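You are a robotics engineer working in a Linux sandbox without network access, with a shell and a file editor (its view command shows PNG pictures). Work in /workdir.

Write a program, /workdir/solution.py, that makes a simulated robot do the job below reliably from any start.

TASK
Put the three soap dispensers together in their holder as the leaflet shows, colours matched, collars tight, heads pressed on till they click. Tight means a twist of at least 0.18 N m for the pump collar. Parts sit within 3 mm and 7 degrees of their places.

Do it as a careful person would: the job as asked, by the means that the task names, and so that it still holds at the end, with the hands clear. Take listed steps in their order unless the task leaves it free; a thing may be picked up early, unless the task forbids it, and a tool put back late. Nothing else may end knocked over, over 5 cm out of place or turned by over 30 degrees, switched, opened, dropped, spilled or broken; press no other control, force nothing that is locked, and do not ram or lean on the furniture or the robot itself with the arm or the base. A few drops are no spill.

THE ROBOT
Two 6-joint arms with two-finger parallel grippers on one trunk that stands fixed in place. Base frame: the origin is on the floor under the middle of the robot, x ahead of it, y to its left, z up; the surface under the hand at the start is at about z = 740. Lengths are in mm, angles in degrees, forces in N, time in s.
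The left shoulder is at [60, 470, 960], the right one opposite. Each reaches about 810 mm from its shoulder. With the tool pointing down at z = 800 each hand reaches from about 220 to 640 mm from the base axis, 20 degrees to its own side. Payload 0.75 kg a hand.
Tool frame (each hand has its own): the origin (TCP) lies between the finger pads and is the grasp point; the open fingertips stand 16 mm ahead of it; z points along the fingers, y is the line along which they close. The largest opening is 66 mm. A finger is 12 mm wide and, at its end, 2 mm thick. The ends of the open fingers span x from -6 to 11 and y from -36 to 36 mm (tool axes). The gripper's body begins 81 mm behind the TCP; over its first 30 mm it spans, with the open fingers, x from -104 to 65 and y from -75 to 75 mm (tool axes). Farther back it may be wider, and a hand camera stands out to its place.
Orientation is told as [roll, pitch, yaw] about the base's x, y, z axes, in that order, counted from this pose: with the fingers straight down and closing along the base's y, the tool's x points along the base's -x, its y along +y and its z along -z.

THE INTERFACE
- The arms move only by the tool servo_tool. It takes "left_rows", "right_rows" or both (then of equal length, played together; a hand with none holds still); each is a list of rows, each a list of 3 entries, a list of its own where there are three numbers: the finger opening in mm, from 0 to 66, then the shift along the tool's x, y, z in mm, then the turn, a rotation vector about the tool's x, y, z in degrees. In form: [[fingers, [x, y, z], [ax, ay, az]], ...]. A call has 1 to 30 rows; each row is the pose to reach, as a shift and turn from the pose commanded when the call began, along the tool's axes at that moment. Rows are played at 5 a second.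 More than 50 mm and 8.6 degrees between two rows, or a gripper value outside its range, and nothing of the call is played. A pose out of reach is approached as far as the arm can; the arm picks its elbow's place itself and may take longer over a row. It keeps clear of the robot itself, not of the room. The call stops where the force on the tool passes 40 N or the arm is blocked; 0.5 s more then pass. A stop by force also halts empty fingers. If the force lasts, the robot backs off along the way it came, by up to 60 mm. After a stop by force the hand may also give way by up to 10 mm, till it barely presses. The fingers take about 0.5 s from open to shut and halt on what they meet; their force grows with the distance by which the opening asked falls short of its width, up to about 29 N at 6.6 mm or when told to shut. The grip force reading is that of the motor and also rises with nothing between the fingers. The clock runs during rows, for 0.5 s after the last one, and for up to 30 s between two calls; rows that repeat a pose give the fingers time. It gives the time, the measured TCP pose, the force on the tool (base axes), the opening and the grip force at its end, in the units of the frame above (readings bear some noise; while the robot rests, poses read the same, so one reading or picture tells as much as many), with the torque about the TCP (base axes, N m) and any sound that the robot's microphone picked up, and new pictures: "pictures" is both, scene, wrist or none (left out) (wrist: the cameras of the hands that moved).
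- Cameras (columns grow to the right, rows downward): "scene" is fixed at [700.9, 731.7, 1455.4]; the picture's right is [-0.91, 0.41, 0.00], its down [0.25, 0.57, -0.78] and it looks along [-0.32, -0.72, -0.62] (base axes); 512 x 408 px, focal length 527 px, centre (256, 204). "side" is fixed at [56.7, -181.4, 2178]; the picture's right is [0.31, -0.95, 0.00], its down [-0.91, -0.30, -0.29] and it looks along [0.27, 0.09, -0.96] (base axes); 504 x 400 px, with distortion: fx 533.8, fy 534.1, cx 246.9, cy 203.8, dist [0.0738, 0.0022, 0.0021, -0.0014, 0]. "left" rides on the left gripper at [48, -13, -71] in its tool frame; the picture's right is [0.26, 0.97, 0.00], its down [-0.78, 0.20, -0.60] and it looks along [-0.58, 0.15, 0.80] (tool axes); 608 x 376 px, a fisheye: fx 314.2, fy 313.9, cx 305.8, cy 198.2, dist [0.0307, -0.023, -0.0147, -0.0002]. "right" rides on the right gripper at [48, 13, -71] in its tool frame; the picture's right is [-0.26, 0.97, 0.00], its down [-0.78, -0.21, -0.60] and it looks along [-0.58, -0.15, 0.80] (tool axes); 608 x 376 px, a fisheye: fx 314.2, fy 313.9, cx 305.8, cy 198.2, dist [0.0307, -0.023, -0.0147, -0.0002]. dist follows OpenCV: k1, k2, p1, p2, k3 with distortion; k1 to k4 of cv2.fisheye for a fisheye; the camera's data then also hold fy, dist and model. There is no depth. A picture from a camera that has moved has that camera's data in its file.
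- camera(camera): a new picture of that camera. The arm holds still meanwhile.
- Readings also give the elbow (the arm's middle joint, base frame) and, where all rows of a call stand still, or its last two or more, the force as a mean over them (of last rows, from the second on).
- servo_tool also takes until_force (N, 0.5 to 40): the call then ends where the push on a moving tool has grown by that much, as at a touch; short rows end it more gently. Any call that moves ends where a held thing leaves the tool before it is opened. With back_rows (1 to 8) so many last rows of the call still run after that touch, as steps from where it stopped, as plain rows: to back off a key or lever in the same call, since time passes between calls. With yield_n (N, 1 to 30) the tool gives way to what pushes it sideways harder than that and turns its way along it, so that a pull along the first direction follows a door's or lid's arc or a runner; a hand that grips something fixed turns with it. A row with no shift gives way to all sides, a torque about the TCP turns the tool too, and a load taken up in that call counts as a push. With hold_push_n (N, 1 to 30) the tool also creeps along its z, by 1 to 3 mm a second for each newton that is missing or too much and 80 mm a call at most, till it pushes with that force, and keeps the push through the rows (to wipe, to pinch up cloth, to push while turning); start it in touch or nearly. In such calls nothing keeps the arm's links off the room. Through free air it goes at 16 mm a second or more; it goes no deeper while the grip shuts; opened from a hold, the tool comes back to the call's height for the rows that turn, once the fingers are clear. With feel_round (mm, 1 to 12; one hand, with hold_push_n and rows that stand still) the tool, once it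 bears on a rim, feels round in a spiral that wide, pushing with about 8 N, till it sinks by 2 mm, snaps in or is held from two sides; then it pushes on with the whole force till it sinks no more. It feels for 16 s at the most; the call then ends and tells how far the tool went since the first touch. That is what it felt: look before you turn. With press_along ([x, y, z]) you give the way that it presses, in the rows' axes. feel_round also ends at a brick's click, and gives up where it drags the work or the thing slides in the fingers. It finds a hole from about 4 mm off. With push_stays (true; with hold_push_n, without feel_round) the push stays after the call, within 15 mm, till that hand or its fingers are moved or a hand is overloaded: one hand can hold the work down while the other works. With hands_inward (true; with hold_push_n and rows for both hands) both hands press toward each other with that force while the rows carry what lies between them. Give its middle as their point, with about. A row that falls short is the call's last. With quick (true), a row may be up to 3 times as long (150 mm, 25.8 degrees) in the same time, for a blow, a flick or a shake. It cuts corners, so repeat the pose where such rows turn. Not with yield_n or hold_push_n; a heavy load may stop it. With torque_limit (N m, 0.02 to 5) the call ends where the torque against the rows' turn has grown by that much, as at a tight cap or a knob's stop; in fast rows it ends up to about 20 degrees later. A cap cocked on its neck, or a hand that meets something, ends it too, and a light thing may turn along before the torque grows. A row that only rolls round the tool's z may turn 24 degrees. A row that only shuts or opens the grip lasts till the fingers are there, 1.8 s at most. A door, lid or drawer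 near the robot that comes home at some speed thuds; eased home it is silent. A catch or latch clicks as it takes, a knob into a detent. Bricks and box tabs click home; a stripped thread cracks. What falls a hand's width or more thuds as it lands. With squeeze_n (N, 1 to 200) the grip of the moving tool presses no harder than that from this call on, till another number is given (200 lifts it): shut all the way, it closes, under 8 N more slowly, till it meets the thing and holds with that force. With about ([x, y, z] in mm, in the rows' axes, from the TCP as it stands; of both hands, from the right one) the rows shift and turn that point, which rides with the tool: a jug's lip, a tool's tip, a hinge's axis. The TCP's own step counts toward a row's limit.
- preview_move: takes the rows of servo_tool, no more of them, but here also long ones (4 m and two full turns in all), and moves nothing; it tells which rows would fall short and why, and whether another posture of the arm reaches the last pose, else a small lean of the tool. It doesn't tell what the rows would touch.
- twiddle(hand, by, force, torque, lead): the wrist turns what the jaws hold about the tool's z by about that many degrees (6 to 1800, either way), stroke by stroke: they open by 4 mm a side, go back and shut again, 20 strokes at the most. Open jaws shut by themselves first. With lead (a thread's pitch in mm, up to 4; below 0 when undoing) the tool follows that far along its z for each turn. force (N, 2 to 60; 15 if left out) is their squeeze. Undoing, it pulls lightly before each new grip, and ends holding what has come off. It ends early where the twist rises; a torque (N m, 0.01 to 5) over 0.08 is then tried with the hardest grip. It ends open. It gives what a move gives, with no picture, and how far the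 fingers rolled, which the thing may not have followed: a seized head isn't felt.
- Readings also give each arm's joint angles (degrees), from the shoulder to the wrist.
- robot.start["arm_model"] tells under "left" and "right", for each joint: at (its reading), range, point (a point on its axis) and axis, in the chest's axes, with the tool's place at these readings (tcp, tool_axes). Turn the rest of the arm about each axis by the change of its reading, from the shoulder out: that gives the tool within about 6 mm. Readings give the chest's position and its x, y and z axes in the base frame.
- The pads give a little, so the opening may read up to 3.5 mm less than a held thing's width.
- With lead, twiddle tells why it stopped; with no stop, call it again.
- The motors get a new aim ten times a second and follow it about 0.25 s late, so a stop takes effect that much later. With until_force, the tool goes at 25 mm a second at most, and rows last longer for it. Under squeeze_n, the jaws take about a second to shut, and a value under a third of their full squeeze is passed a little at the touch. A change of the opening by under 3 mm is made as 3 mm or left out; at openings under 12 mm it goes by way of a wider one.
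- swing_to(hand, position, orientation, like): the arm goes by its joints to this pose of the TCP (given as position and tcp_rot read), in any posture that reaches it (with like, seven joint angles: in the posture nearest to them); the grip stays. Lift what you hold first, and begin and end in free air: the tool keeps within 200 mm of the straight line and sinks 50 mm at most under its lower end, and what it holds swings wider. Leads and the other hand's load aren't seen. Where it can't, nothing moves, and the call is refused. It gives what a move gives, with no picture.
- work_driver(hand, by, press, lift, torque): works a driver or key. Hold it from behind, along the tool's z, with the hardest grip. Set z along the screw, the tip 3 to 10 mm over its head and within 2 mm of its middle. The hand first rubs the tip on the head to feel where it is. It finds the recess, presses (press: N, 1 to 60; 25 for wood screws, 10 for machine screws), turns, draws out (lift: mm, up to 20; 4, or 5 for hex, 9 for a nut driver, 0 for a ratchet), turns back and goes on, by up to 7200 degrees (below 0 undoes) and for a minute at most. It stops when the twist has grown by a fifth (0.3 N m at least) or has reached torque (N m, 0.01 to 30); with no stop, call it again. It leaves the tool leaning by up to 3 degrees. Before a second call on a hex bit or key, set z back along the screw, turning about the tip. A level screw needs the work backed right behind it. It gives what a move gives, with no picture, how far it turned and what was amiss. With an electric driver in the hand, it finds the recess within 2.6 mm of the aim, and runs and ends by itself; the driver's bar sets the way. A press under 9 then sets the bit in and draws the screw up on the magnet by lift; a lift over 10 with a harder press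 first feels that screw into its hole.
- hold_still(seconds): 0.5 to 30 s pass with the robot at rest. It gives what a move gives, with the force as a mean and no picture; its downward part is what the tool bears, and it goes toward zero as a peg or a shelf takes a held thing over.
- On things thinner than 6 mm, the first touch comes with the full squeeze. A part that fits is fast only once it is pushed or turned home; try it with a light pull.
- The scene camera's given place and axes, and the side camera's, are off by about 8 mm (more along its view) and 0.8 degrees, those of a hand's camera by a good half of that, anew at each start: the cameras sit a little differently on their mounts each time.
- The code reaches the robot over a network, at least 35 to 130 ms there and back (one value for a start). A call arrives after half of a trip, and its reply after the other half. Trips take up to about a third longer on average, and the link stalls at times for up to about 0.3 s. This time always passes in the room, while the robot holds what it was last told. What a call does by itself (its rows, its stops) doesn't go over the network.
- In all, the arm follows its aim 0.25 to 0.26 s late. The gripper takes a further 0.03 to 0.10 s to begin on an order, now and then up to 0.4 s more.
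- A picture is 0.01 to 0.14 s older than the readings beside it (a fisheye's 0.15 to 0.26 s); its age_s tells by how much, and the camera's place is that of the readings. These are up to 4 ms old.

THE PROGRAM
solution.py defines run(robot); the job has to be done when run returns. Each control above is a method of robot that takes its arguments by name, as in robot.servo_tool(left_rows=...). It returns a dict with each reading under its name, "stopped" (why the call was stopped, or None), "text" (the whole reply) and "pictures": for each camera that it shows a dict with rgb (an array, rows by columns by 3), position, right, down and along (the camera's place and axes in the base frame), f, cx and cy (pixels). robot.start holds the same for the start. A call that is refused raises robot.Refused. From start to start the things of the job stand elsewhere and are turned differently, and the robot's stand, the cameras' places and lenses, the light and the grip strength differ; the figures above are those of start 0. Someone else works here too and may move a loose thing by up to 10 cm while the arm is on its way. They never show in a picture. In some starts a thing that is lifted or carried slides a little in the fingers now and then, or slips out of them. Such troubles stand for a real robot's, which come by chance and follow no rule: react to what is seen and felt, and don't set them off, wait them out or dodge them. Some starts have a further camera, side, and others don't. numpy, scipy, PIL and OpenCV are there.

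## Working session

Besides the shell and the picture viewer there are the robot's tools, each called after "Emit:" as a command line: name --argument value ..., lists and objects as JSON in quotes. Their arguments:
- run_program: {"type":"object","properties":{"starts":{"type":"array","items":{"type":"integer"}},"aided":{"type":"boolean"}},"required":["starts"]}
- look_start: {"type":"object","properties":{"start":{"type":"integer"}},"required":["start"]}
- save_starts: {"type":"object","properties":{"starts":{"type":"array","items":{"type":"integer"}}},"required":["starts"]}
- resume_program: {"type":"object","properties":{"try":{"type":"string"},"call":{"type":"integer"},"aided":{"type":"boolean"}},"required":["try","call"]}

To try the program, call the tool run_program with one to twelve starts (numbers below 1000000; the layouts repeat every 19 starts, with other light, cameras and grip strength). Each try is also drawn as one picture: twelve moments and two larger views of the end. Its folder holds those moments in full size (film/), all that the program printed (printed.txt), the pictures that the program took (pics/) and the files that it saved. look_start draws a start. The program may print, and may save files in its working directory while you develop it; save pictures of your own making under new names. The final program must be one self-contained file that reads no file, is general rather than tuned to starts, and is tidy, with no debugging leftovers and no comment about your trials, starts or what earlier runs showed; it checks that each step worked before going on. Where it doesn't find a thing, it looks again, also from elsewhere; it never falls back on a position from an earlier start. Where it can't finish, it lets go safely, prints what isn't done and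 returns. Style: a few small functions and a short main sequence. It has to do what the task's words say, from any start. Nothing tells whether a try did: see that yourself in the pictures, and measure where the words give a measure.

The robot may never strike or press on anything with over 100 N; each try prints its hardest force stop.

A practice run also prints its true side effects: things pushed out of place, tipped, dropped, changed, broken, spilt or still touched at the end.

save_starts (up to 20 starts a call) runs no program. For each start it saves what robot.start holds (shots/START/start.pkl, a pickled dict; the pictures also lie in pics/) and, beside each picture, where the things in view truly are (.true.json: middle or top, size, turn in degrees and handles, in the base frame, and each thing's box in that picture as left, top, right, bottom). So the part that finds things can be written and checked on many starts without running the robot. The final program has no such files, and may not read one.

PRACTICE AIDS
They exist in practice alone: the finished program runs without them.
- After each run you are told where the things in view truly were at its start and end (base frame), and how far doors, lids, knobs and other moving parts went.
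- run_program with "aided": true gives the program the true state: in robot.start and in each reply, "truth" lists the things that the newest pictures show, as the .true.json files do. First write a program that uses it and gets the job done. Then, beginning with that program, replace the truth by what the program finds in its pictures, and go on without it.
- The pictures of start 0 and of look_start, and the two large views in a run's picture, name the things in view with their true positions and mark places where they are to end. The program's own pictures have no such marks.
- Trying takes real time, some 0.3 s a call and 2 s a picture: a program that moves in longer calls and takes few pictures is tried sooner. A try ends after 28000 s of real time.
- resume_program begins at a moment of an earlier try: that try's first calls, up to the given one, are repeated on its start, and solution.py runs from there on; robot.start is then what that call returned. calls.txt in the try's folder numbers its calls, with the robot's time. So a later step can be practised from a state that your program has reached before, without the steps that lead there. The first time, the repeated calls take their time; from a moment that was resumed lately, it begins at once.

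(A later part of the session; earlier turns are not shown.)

View /workdir/v/a.png

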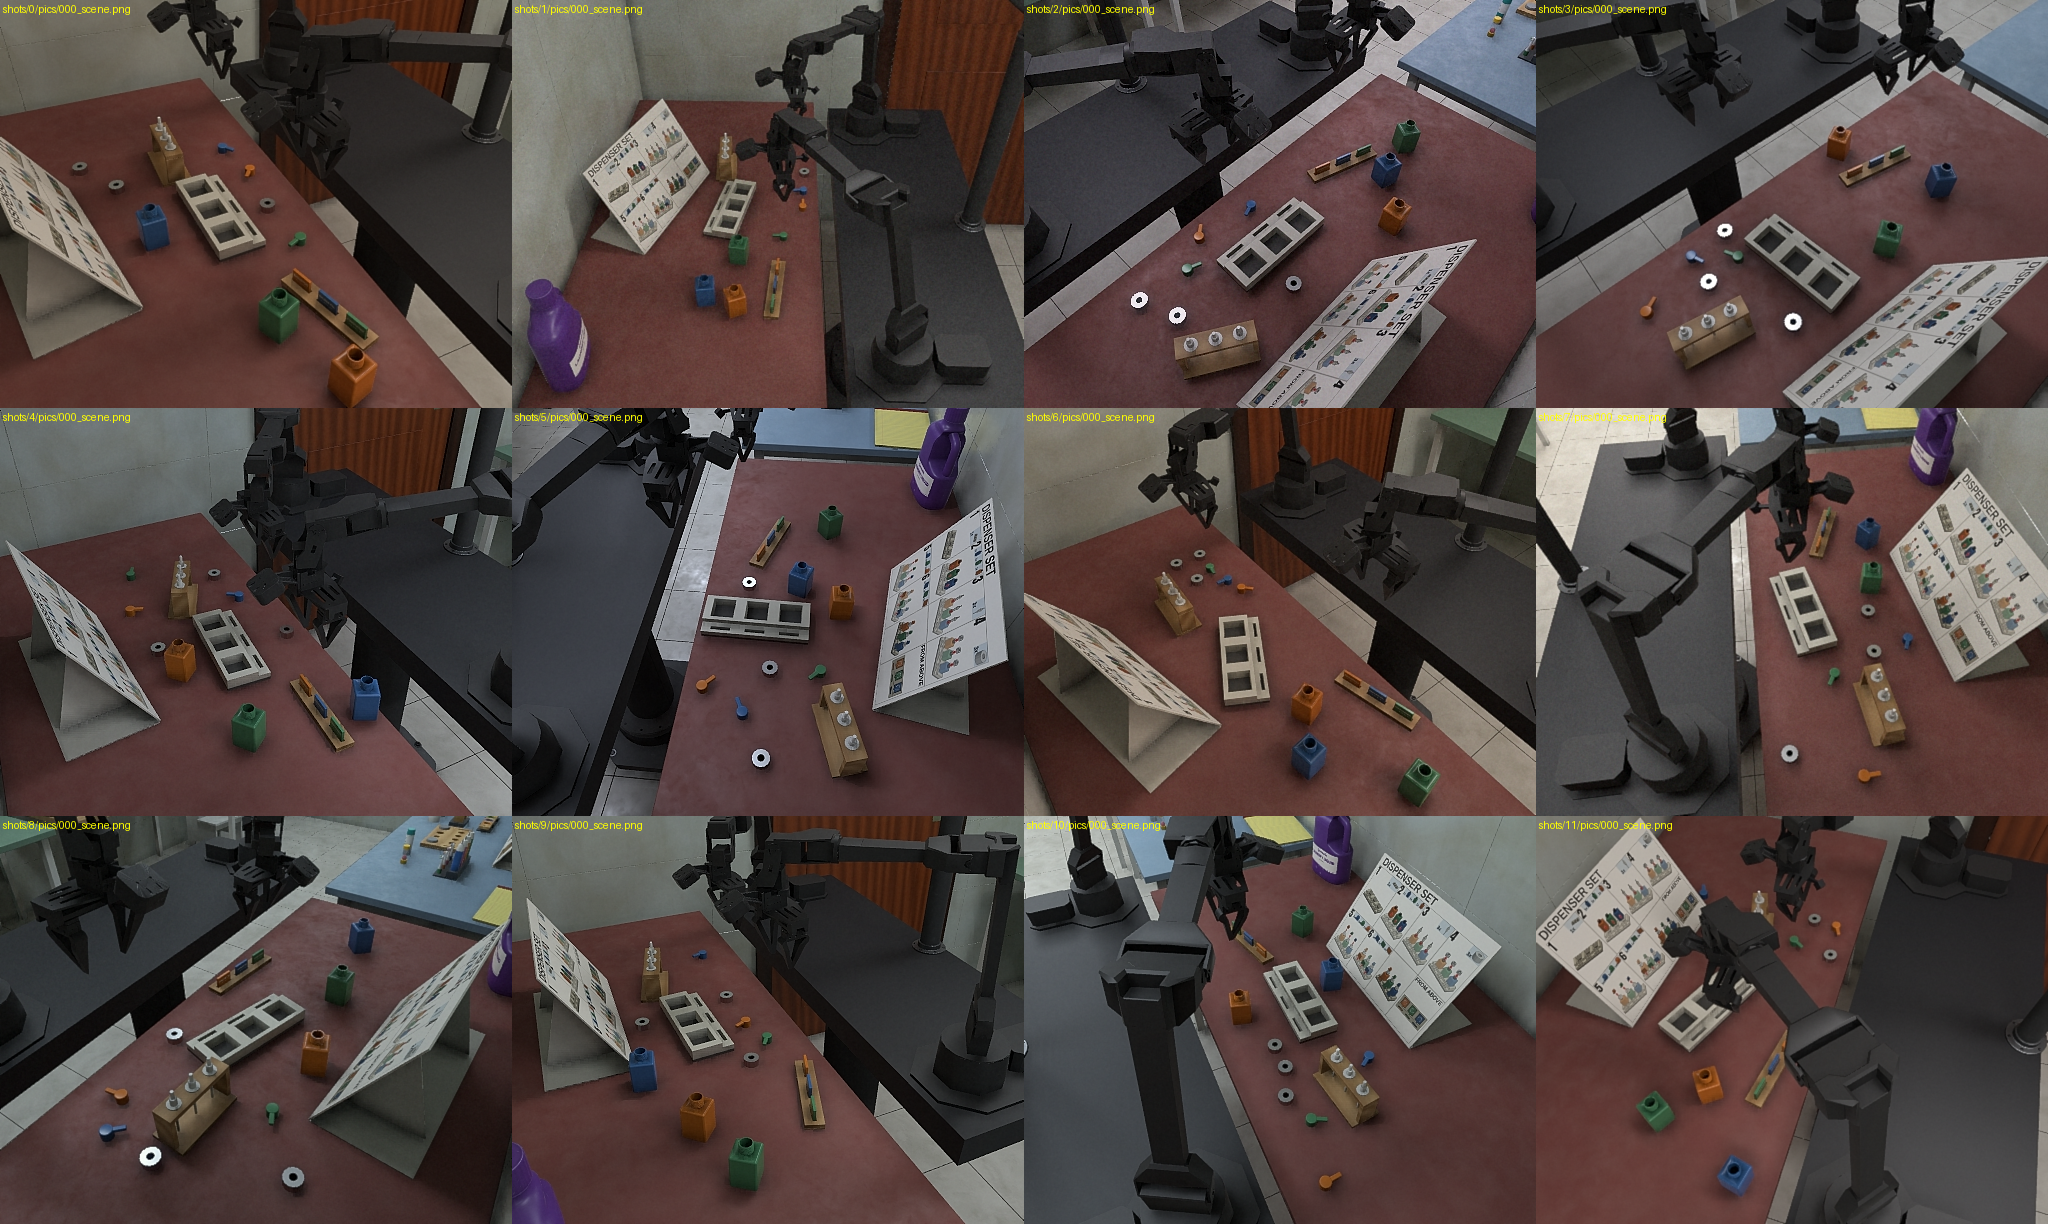

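View /workdir/v/b.png

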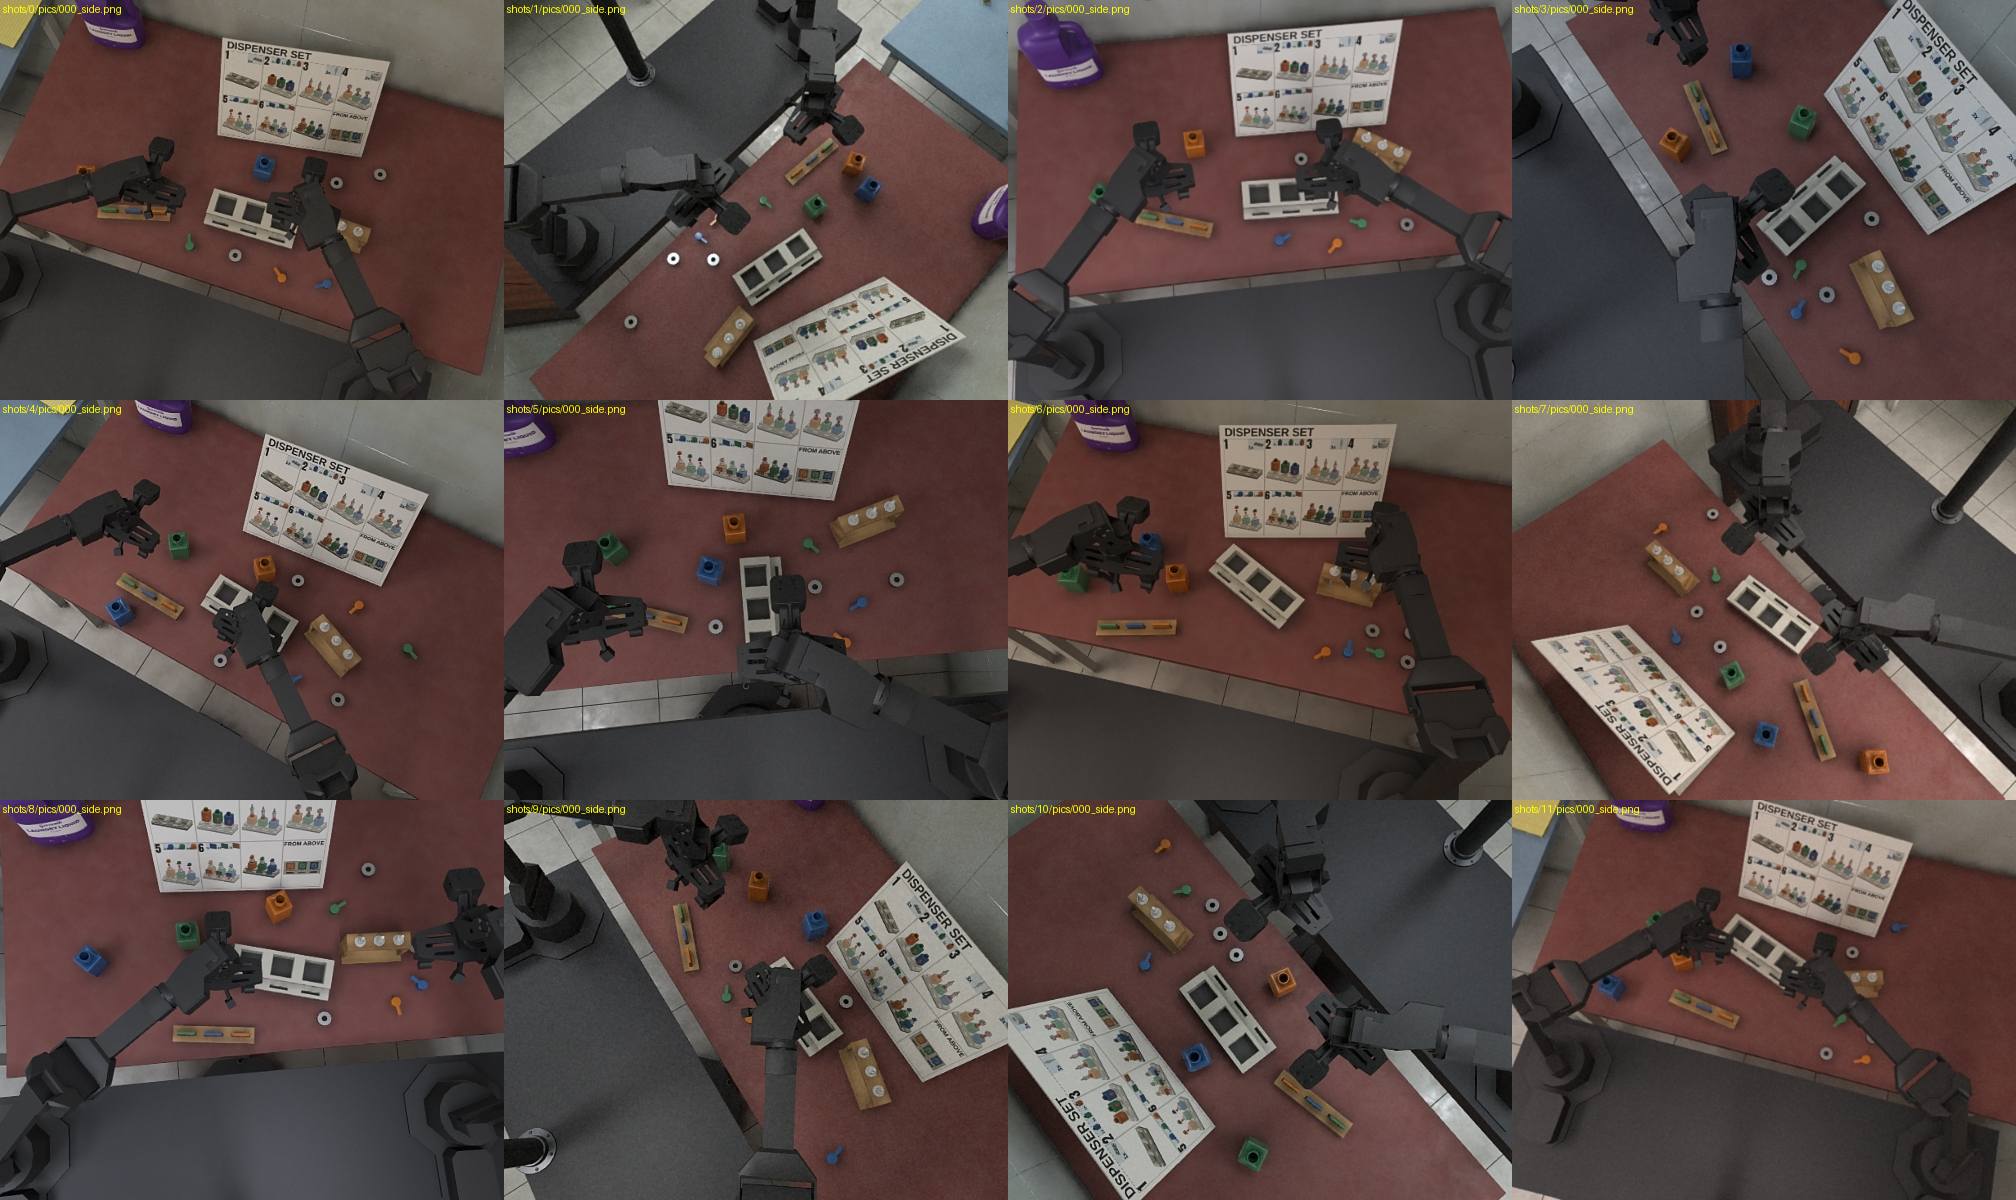

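```bash
cd /workdir && cat > dev/base0.py <<'E'
import numpy as np, pickle, time
from scipy.spatial.transform import Rotation as Rot
R0=np.diag([-1.,1,-1])
def rpy(r,p,y): return Rot.from_euler('xyz',[r,p,y],degrees=True).as_matrix()@R0
class Arm:
    def __init__(s,robot,side):
        s.robot=robot; s.side=side; s.upd(robot.start); s.cp=s.p.copy(); s.cR=s.R.copy(); s.grip=66.
    def upd(s,r):
        s.r=r; s.p=np.array(r[s.side+'_position']); s.R=rpy(*r[s.side+'_tcp_rot'])
        return r
    def go(s,p=None,R=None,grip=None,step=45,hold=0,**kw):
        p=s.cp if p is None else np.array(p,float); R=s.cR if R is None else R
        if grip is not None: s.grip=grip
        d=s.cR.T@(p-s.cp); rv=Rot.from_matrix(s.cR.T@R).as_rotvec(degrees=True)
        n=int(max(1,np.ceil(np.linalg.norm(d)/step),np.ceil(np.linalg.norm(rv)/8)))
        rows=[[s.grip,(d*k/n).tolist(),(rv*k/n).tolist()] for k in range(1,n+1)]
        rows+=[rows[-1]]*hold
        r=s.upd(s.robot.servo_tool(**{s.side+'_rows':rows},**kw))
        s.cp=p; s.cR=R
        print(s.side,'t',r['clock'],'cmd',p.round(1),'err',(s.p-p).round(1),Rot.from_matrix(s.R@R.T).as_rotvec(degrees=True).round(1),'F',r[s.side+'_wrist_force'],'w',r[s.side+'_gripper_width'],r['stopped'])
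        return r
E
cat dev/base0.py - > solution.py <<'E'
def run(robot):
    L=Arm(robot,'left'); Rr=Arm(robot,'right')
    log=[robot.start]
    t=time.time()
    r=L.go([500,20,1000],rpy(0,-10,-15),pictures='wrist',hold=2); log.append(r)
    print(r['text']); print(r.keys(),time.time()-t)
    r=L.go([650,50,1000],rpy(0,-10,-15),pictures='wrist',hold=2); log.append(r)
    r=L.go([620,50,920],rpy(0,-10,-15),pictures='wrist',hold=2); log.append(r)
    r=L.go([400,300,1000],rpy(0,0,0),pictures='wrist',hold=2); log.append(r)
    for p in ([500,-100,1000],[650,-50,1000],[620,-50,920],[620,-170,920],[650,-170,1000],[400,-100,1000]):
        r=Rr.go(p,rpy(0,-10,15),pictures='wrist',hold=2); log.append(r)
    r=robot.camera(camera='side'); log.append(r); print(r['text'],r.keys())
    r=robot.preview_move(right_rows=[[66,[-400,0,0],[0,0,0]]]); print(r)
    r=robot.preview_move(right_rows=[[66,[0,0,0],[0,0,170]],[66,[0,0,0],[0,0,-170]]]); print(r)
    r=robot.hold_still(seconds=1); print(r['text'])
    print(dir(robot))
    pickle.dump(log,open('log.pkl','wb'))
E
```

```text
(no output)
```

Emit:
run_program --starts '[0]' --aided true

```text
start 0: the program ran to its end; ended at 18 s after 14 calls; force stops 0; side effects: none; picture: runs/002_start0/film.png
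truly, at the start (base frame, mm): cream holder middle [421.0, -76.0, 757.0], turned -88.0 degrees; orange bottle middle [386.0, 387.0, 785.0], turned -75.0 degrees; pump insert middle [461.0, -263.0, 803.0], turned 88.0 degrees; orange name plate middle [356.0, 175.0, 761.0], turned -75.0 degrees; green bottle middle [435.0, 238.0, 785.0], turned -67.0 degrees; pump insert middle [460.0, -308.0, 803.0], turned 88.0 degrees; green name plate middle [321.0, 303.0, 761.0], turned -75.0 degrees; blue bottle middle [565.0, -64.0, 785.0], turned 1.0 degrees; pump insert middle [459.0, -353.0, 803.0], turned 88.0 degrees; blue name plate middle [338.0, 239.0, 761.0], turned -75.0 degrees; pump collar middle [311.0, -64.0, 748.0], turned -111.0 degrees; orange pump head middle [298.0, -193.0, 749.0], turned 143.0 degrees; pump collar middle [658.0, -377.0, 748.0], turned 178.0 degrees; green pump head middle [307.0, 66.0, 749.0], turned 112.0 degrees; pump collar middle [595.0, -268.0, 748.0], turned -99.0 degrees; blue pump head middle [309.0, -311.0, 749.0], turned -146.0 degrees
truly, at the end (base frame, mm): cream holder middle [421.0, -76.0, 757.0], turned -88.0 degrees; orange bottle middle [386.0, 387.0, 785.0], turned -75.0 degrees; pump insert middle [461.0, -263.0, 803.0], turned 88.0 degrees; orange name plate middle [356.0, 175.0, 761.0], turned -75.0 degrees; green bottle middle [435.0, 238.0, 785.0], turned -67.0 degrees; pump insert middle [460.0, -308.0, 803.0], turned 88.0 degrees; green name plate middle [321.0, 303.0, 761.0], turned -75.0 degrees; blue bottle middle [565.0, -64.0, 785.0], turned 1.0 degrees; pump insert middle [459.0, -353.0, 803.0], turned 88.0 degrees; blue name plate middle [338.0, 239.0, 761.0], turned -75.0 degrees; pump collar middle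 [311.0, -64.0, 748.0], turned -111.0 degrees; orange pump head middle [298.0, -193.0, 749.0], turned 143.0 degrees; pump collar middle [658.0, -377.0, 748.0], turned 178.0 degrees; green pump head middle [307.0, 66.0, 749.0], turned 112.0 degrees; pump collar middle [595.0, -268.0, 748.0], turned -99.0 degrees; blue pump head middle [309.0, -311.0, 749.0], turned -146.0 degrees
.0, 785.0], 'size': [50.0, 50.0, 90.0], 'yaw': 1.0, 'tilt': 0, 'foot_top_z': [740.0, 830.0]}, {'name': 'pump insert', 'centre': [459.0, -353.0, 803.0], 'size': [25.0, 25.0, 102.0], 'yaw': 88.0, 'tilt': 0, 'foot_top_z': [752.0, 854.0]}, {'name': 'blue name plate', 'centre': [338.0, 239.0, 761.0], 'size': [44.0, 6.0, 34.0], 'yaw': -75.0, 'tilt': 0, 'foot_top_z': [744.0, 778.0]}, {'name': 'pump collar', 'centre': [311.0, -64.0, 748.0], 'size': [33.0, 33.0, 17.0], 'yaw': -111.0, 'tilt': 0, 'foot_top_z': [740.0, 757.0]}, {'name': 'orange pump head', 'centre': [298.0, -193.0, 749.0], 'size': [24.0, 46.0, 19.0], 'yaw': 143.0, 'tilt': 0, 'foot_top_z': [740.0, 759.0]}, {'name': 'pump collar', 'centre': [658.0, -377.0, 748.0], 'size': [33.0, 33.0, 17.0], 'yaw': 178.0, 'tilt': 0, 'foot_top_z': [740.0, 757.0]}, {'name': 'green pump head', 'centre': [307.0, 66.0, 749.0], 'size': [24.0, 46.0, 19.0], 'yaw': 112.0, 'tilt': 0, 'foot_top_z': [740.0, 759.0]}, {'name': 'pump collar', 'centre': [595.0, -268.0, 748.0], 'size': [33.0, 33.0, 17.0], 'yaw': -99.0, 'tilt': 0, 'foot_top_z': [740.0, 757.0]}, {'name': 'blue pump head', 'centre': [309.0, -311.0, 749.0], 'size': [24.0, 46.0, 19.0], 'yaw': -146.0, 'tilt': 0, 'foot_top_z': [740.0, 759.0]}], 'pictures': {}}
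clock: 18.4
left_position: [197.3, 285.8, 1008.7]
left_tcp_rot: [0.4, 2.1, 4.0]
left_wrist_force: [3.8, -3.2, 1.5]
left_mean force: [3.02, -2.66, 1.47]
left_torque: [-0.01, -0.01, -0.03]
left_gripper_width: 65.9
left_grasp_force: 0.1
left_joint angles: [51.9, -22.6, 0.0, 122.5, 1.6, 81.7, 55.6]
left_elbow: [23.0, 518.1, 1260.0]
right_position: [259.3, -148.9, 997.4]
right_tcp_rot: [-0.6, -9.9, 15.3]
right_wrist_force: [3.2, 5.7, 1.0]
right_mean force: [3.26, 5.67, 1.39]
right_torque: [-0.04, 0.08, 0.04]
right_gripper_width: 65.9
right_grasp_force: 0.0
right_joint angles: [62.2, 0.5, 0.0, 102.1, -8.1, 71.3, 49.1]
right_elbow: [88.9, -414.9, 1259.0]
chest position: [-0.0, 0.1, 960.3]
chest axes: [[1.0, 0.0, 0.0], [0.0, 1.0, 0.0], [0.0, 0.0, 1.0]]
['Refused', '__class__', '__copy__', '__deepcopy__', '__delattr__', '__dict__', '__dir__', '__doc__', '__eq__', '__firstlineno__', '__format__', '__ge__', '__getattr__', '__getattribute__', '__getstate__', '__gt__', '__hash__', '__init__', '__init_subclass__', '__le__', '__lt__', '__module__', '__ne__', '__new__', '__reduce__', '__reduce_ex__', '__repr__', '__setattr__', '__sizeof__', '__static_attributes__', '__str__', '__subclasshook__', '__weakref__', '_answer', '_n', 'start']
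```

```bash
cd /workdir; ls runs/002_start0 runs/002_start0/*/; cut -c1-420 runs/002_start0/printed.txt; cat runs/002_start0/calls.txt | cut -c1-300
```

```text
runs/002_start0:
calls.txt
film
film.png
log.pkl
pics
printed.txt
solution.py

runs/002_start0/film/:
00_0s.png
01_0s.png
02_7s.png
03_7s.png
04_7s.png
05_13s.png
06_13s.png
07_18s.png
08_18s.png
09_18s.png
10_18s.png
11_18s.png

runs/002_start0/pics/:
000_left.json
000_left.png
000_right.json
000_right.png
000_scene.json
000_scene.png
000_side.json
000_side.png
001_left.json
001_left.png
002_left.json
002_left.png
003_left.json
003_left.png
004_left.json
004_left.png
006_right.json
006_right.png
007_right.json
007_right.png
008_right.json
008_right.png
009_right.json
009_right.png
011_right.json
011_right.png
012_right.json
012_right.png
013_side.json
013_side.png
left t 1.6 cmd [ 500.   20. 1000.] err [-46.7  28.2   3.9] [0.1 2.3 3.6] F [-3.3, 4.4, -0.8] w 65.9 None
clock: 1.6
left_position: [453.3, 48.2, 1003.9]
left_tcp_rot: [-0.4, -7.7, -11.3]
left_wrist_force: [-3.3, 4.4, -0.8]
left_torque: [-0.08, 0.01, 0.07]
left_gripper_width: 65.9
left_grasp_force: 0.1
left_joint angles: [48.5, 51.6, 0.0, 18.5, -4.4, 103.5, 35.9]
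left_elbow: [239.9, 266.0, 1100.0]
left hand out of reach, approached as far as the arm can: row 4 (row 4: the arm is stretched; short by 11.0 mm and 1.0 degrees)
right_position: [368.6, -195.2, 1029.8]
right_tcp_rot: [-0.8, 1.0, 0.4]
right_wrist_force: [-0.3, -0.5, -0.9]
right_torque: [0.04, -0.08, 0.03]
right_gripper_width: 65.9
right_grasp_force: 0.1
right_joint angles: [41.7, 11.4, 0.0, 81.0, 0.1, 88.9, 41.2]
right_elbow: [147.9, -392.1, 1241.9]
left joints allow a turn about the tool's z of: [210.0, -140.0]
chest position: [-0.0, 0.1, 960.3]
chest axes: [[1.0, 0.0, 0.0], [0.0, 1.0, 0.0], [0.0, 0.0, 1.0]]
dict_keys(['stopped', 'text', 'clock', 'left_position', 'left_tcp_rot', 'left_wrist_force', 'left_torque', 'left_gripper_width', 'left_grasp_force', 'left_joint angles', 'left_elbow', 'left hand out of reach, approached as far as the arm can', 'right_position', 'right_tcp_rot', 'right_wrist_force', 'right_torque', 'right_gripper_width', 'right_grasp_force', 'right_joint angles', 'right_elbow', "left joints allow a tu
left t 2.4 cmd [ 650.   50. 1000.] err [-196.8   -1.6    2.5] [0.3 2.4 3.6] F [-3.0, 2.6, -0.8] w 65.9 None
left t 4.1 cmd [620.  50. 920.] err [-193.5   -1.    -7.4] [1.4 3.3 3.7] F [4.7, -5.9, -1.2] w 65.9 None
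left t 6.8 cmd [ 400.  300. 1000.] err [-202.5  -14.5    9.1] [0.2 2.1 4. ] F [3.9, -2.3, 1.9] w 65.9 None
right t 8.6 cmd [ 500. -100. 1000.] err [2.2 0.7 2.8] [-0.1  0.2 -0.3] F [-9.4, -8.7, -2.7] w 65.9 None
right t 9.7 cmd [ 650.  -50. 1000.] err [-138.7  -44.6    2. ] [-0.1  0.2 -0.1] F [-3.7, -2.6, -0.2] w 65.9 None
right t 11.3 cmd [620. -50. 920.] err [-139.2  -46.6   -8.4] [-0.7  0.8  0.1] F [9.1, 8.2, 0.4] w 65.9 None
right t 12.9 cmd [ 620. -170.  920.] err [-139.9  -47.9   -3.9] [-0.3  0.8 -0.3] F [7.2, 4.3, -0.5] w 65.9 None
right t 14.3 cmd [ 650. -170. 1000.] err [-145.7  -48.6    0.8] [ 0.   0.3 -0.1] F [-7.5, -3.6, -2.5] w 65.9 None
right t 16.5 cmd [ 400. -100. 1000.] err [-140.7  -48.9   -2.6] [-0.6 -0.1  0.2] F [3.6, 5.8, 0.5] w 65.9 None
taken dict_keys(['stopped', 'text', 'taken', 'truth', 'pictures'])
{'stopped': None, 'text': 'right hand would fall short: row 1 (row 1: the arm is stretched; short by 165.0 mm and 0.0 degrees; no clear posture reaches the last pose from here)', 'right hand would fall short': 'row 1 (row 1: the arm is stretched; short by 165.0 mm and 0.0 degrees; no clear posture reaches the last pose from here)', 'truth': [{'name': 'cream holder', 'centre': [421.0, -76.0, 757.0], 'size': [250.0, 10
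{'stopped': None, 'text': 'right hand would fall short: row 1, 2 (row 1: joint 6 at its end (1 is at the shoulder); short by 3.0 mm and 43.0 degrees; another posture of the arm reaches the last pose)', 'right hand would fall short': 'row 1, 2 (row 1: joint 6 at its end (1 is at the shoulder); short by 3.0 mm and 43.0 degrees; another posture of the arm reaches the last pose)', 'truth': [{'name': 'cream holder', 'cent
clock: 18.4
left_position: [197.3, 285.8, 1008.7]
left_tcp_rot: [0.4, 2.1, 4.0]
left_wrist_force: [3.8, -3.2, 1.5]
left_mean force: [3.02, -2.66, 1.47]
left_torque: [-0.01, -0.01, -0.03]
left_gripper_width: 65.9
left_grasp_force: 0.1
left_joint angles: [51.9, -22.6, 0.0, 122.5, 1.6, 81.7, 55.6]
left_elbow: [23.0, 518.1, 1260.0]
right_position: [259.3, -148.9, 997.4]
right_tcp_rot: [-0.6, -9.9, 15.3]
right_wrist_force: [3.2, 5.7, 1.0]
right_mean force: [3.26, 5.67, 1.39]
right_torque: [-0.04, 0.08, 0.04]
right_gripper_width: 65.9
right_grasp_force: 0.0
right_joint angles: [62.2, 0.5, 0.0, 102.1, -8.1, 71.3, 49.1]
right_elbow: [88.9, -414.9, 1259.0]
chest position: [-0.0, 0.1, 960.3]
chest axes: [[1.0, 0.0, 0.0], [0.0, 1.0, 0.0], [0.0, 0.0, 1.0]]
['Refused', '__class__', '__copy__', '__deepcopy__', '__delattr__', '__dict__', '__dir__', '__doc__', '__eq__', '__firstlineno__', '__format__', '__ge__', '__getattr__', '__getattribute__', '__getstate__', '__gt__', '__hash__', '__init__', '__init_subclass__', '__le__', '__lt__', '__module__', '__ne__', '__new__', '__reduce__', '__reduce_ex__', '__repr__', '__setattr__', '__sizeof__', '__static_attributes__', '__str_
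1 1.6 s servo_tool
2 2.4 s servo_tool
3 4.1 s servo_tool
4 6.8 s servo_tool
5 8.6 s servo_tool
6 9.7 s servo_tool
7 11.3 s servo_tool
8 12.9 s servo_tool
9 14.3 s servo_tool
10 16.5 s servo_tool
11 16.6 s camera
12 16.8 s preview_move
13 16.9 s preview_move
14 18.4 s hold_still
```

View /workdir/runs/002_start0/film.png

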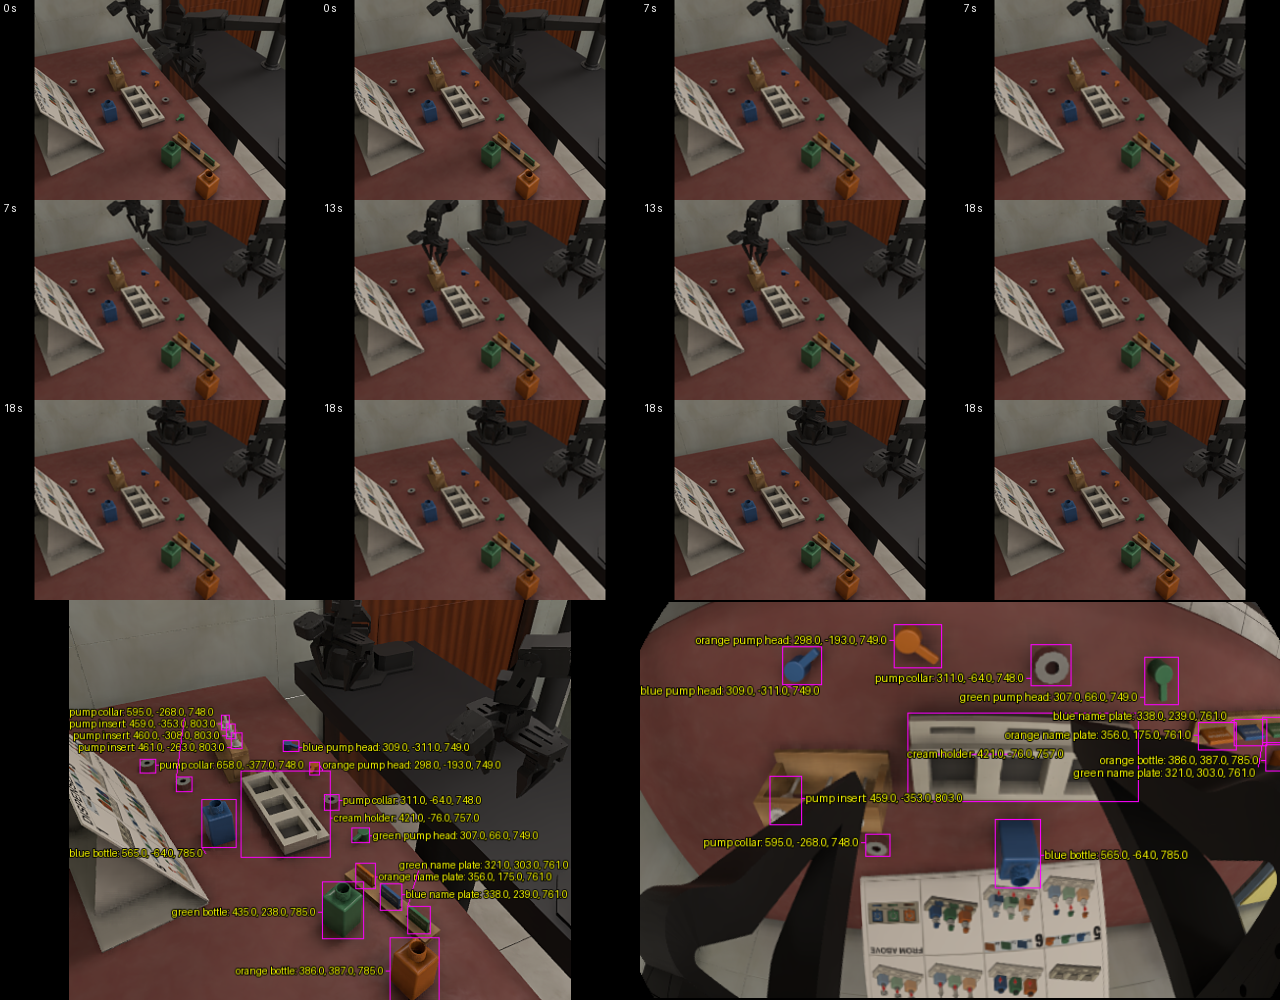

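```bash
cd /workdir && python3 - <<'E'
from PIL import Image
ims=[Image.open(f'runs/002_start0/pics/{n}.png').rotate(180).resize((1216,752),Image.LANCZOS) for n in ['006_right','008_right','009_right','003_left']]
M=Image.new('RGB',(2432,1504))
for k,i in enumerate(ims): M.paste(i,((k%2)*1216,(k//2)*752))
M.save('v/a.png')
E
```

```text
(no output)
```

View /workdir/v/a.png

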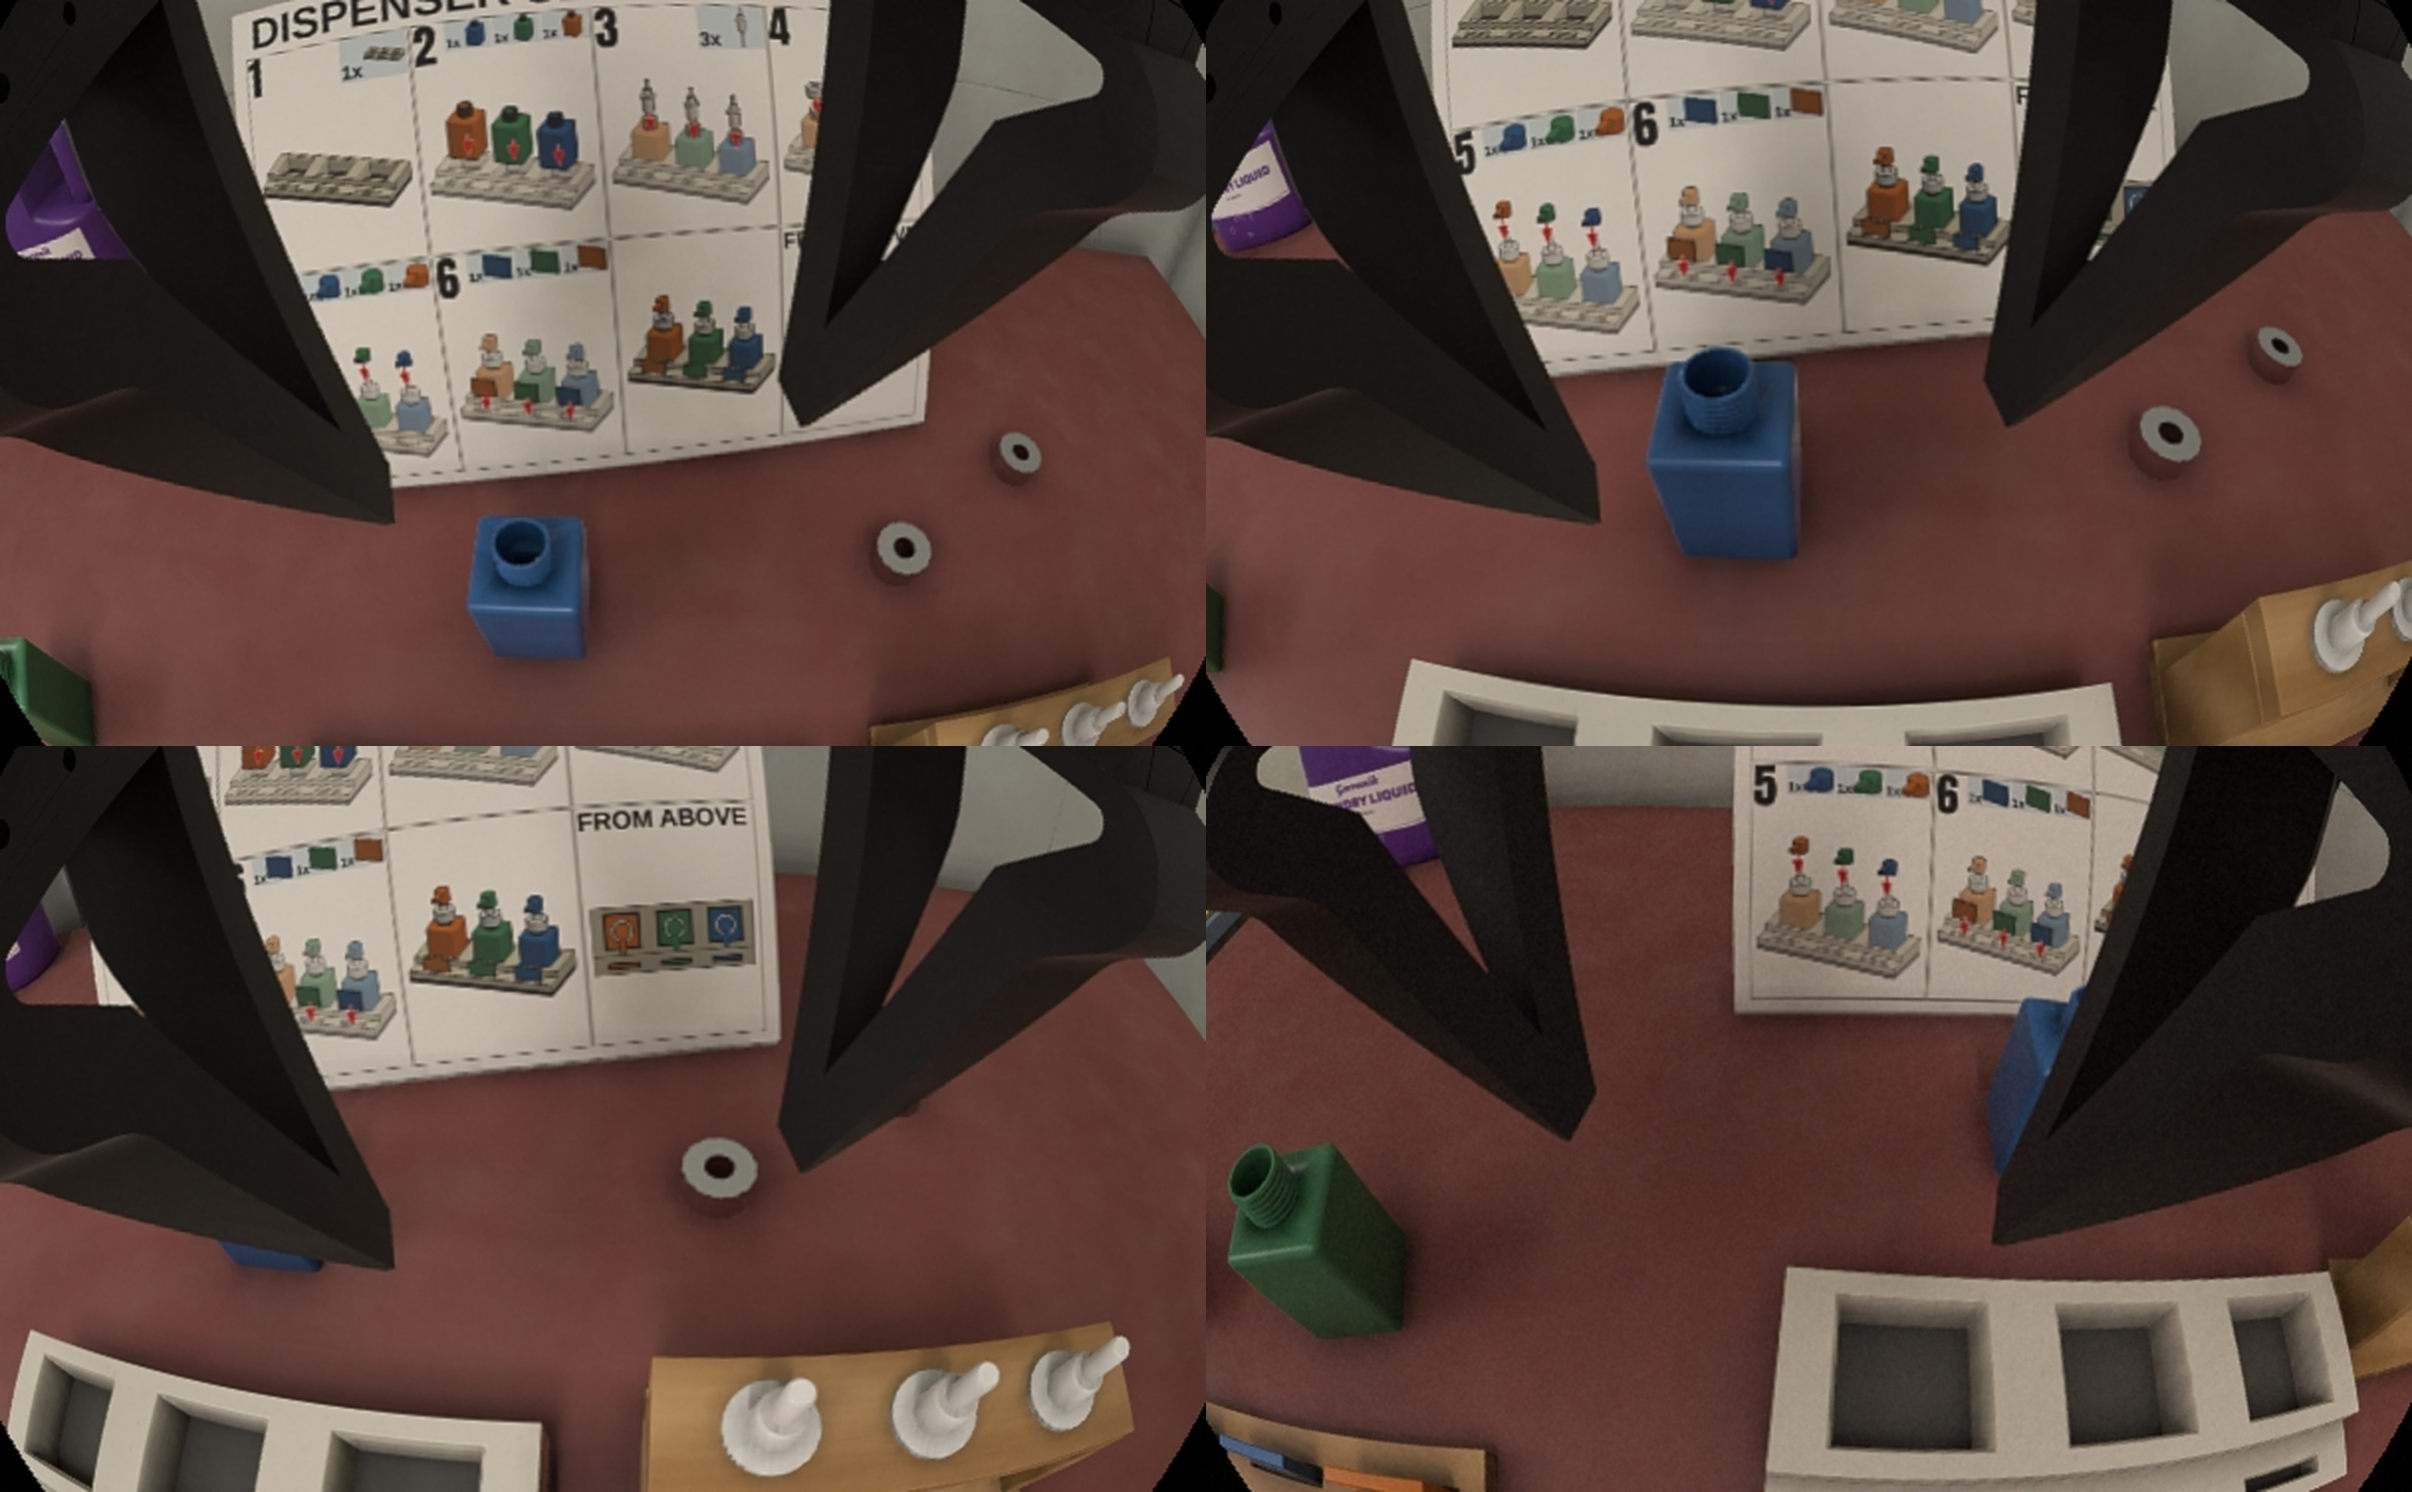

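```bash
cd /workdir && cat > dev/base0.py <<'E'
import numpy as np, pickle, time
from scipy.spatial.transform import Rotation as Rot
R0=np.diag([-1.,1,-1])
SH={'left':np.array([60.,470,960]),'right':np.array([60.,-470,960])}
def rot(a,d): return Rot.from_euler(a,d,degrees=True).as_matrix()
def rpy(r,p,y): return Rot.from_euler('xyz',[r,p,y],degrees=True).as_matrix()@R0
def ik(side,p,R):
    w=p-199.8*R[:,2]-SH[side]; d=np.linalg.norm(w); U=np.hypot(60,300)
    if d>598: return None
    q1=np.degrees(np.arctan2(w[1],w[0]))
    el=np.degrees(np.arccos((d*d-U*U-9e4)/(2*U*300)))
    q2=np.degrees(np.arctan2(np.hypot(*w[:2]),w[2])-np.arccos((d*d+U*U-9e4)/(2*U*d)))-11.31
    q3=el+11.31
    q=np.r_[q1,q2,q3,Rot.from_matrix((rot('z',q1)@rot('y',q2+q3)).T@R).as_euler('ZYZ',degrees=True)]
    if abs(q[3])>170 or q[4]>122 or abs(q[5])>170 or q2>68: return None
    return q
LOG=[]
class Arm:
    def __init__(s,robot,side):
        s.robot=robot; s.side=side; s.upd(robot.start); s.cp=s.p.copy(); s.cR=s.R.copy(); s.grip=66.
    def upd(s,r):
        s.r=r; s.p=np.array(r[s.side+'_position']); s.R=rpy(*r[s.side+'_tcp_rot'])
        return r
    def go(s,p=None,R=None,grip=None,step=45,hold=0,tag='',**kw):
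        p=s.cp if p is None else np.array(p,float); R=s.cR if R is None else R
        if ik(s.side,p,R) is None: print('skip',p); return None
        if grip is not None: s.grip=grip
        d=s.cR.T@(p-s.cp); rv=Rot.from_matrix(s.cR.T@R).as_rotvec(degrees=True)
        n=int(max(1,np.ceil(np.linalg.norm(d)/step),np.ceil(np.linalg.norm(rv)/8)))
        rows=[[s.grip,(d*k/n).tolist(),(rv*k/n).tolist()] for k in range(1,n+1)]
        rows+=[rows[-1]]*hold
        r=s.upd(s.robot.servo_tool(**{s.side+'_rows':rows},**kw))
        s.cp=p; s.cR=R
        LOG.append(dict(side=s.side,cp=p,cR=R,r=r,tag=tag,grip=s.grip))
        print(tag,s.side,'t',r['clock'],'cmd',p.round(1),'err',(s.p-p).round(1),Rot.from_matrix(s.R@R.T).as_rotvec(degrees=True).round(1),'F',r[s.side+'_wrist_force'],r[s.side+'_torque'],'w',r[s.side+'_gripper_width'],r[s.side+'_grasp_force'],r['stopped'])
        return r
    def view(s,tgt,dist,yaw,tilt=0,roll=0,off=10,**kw):
        R=rpy(roll,-tilt,yaw); a=np.radians(off)
        p=np.array(tgt,float)-R@(np.array([48,0,-71])+dist*np.array([-np.sin(a),0,np.cos(a)]))
        return s.go(p,R,pictures='wrist',hold=2,**kw)
def save(): pickle.dump(LOG,open('log.pkl','wb'))
E
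cat dev/base0.py - > solution.py <<'E'
def run(robot):
    L=Arm(robot,'left'); Rr=Arm(robot,'right')
    H=[t for t in robot.start['truth'] if 'holder' in t['name']][0]['centre']
    rng=np.random.default_rng(1)
    Rr.go([300,-450,1000],rpy(0,0,0))
    for A,sg in ((L,-1),(Rr,1)):
        n=0
        for yaw in np.linspace(-40,150,22):
            for k in range(300):
                tilt=rng.uniform(-15,35); roll=rng.uniform(-15,15); dist=rng.uniform(230,400); off=rng.uniform(12,25)
                R=rpy(roll,-tilt,sg*yaw); a=np.radians(off)
                p=np.array(H,float)-R@(np.array([48,0,-71])+dist*np.array([-np.sin(a),rng.uniform(-.3,.3),np.cos(a)]))
                if p[2]>900 and ik(A.side,p,R) is not None and np.linalg.norm(p-200*R[:,2]-SH[A.side])<575 and p[0]<520:
                    A.go(p,R,pictures='wrist',hold=2,tag='cal'); break
        A.go([330,-sg*100,950],rpy(0,0,sg*50))
        A.go([420,-sg*600,900],rpy(0,15,0))
        for g in (66,45,25,10,0,66): A.go(grip=g,hold=3,pictures='wrist',tag='fing')
        A.go([300,-sg*450,1000],rpy(0,0,0))
    A=Rr
    A.go([370,-90,920],rpy(0,0,30),hold=2,tag='fric')
    for ax in range(3):
        for d in [1.5]*6+[-1.5]*9+[1.5]*3:
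            A.go(A.cp+d*np.eye(3)[ax],tag='fric')
    for k in range(3): A.go(hold=10,tag='fric')
    save()
E
```

```text
(no output)
```

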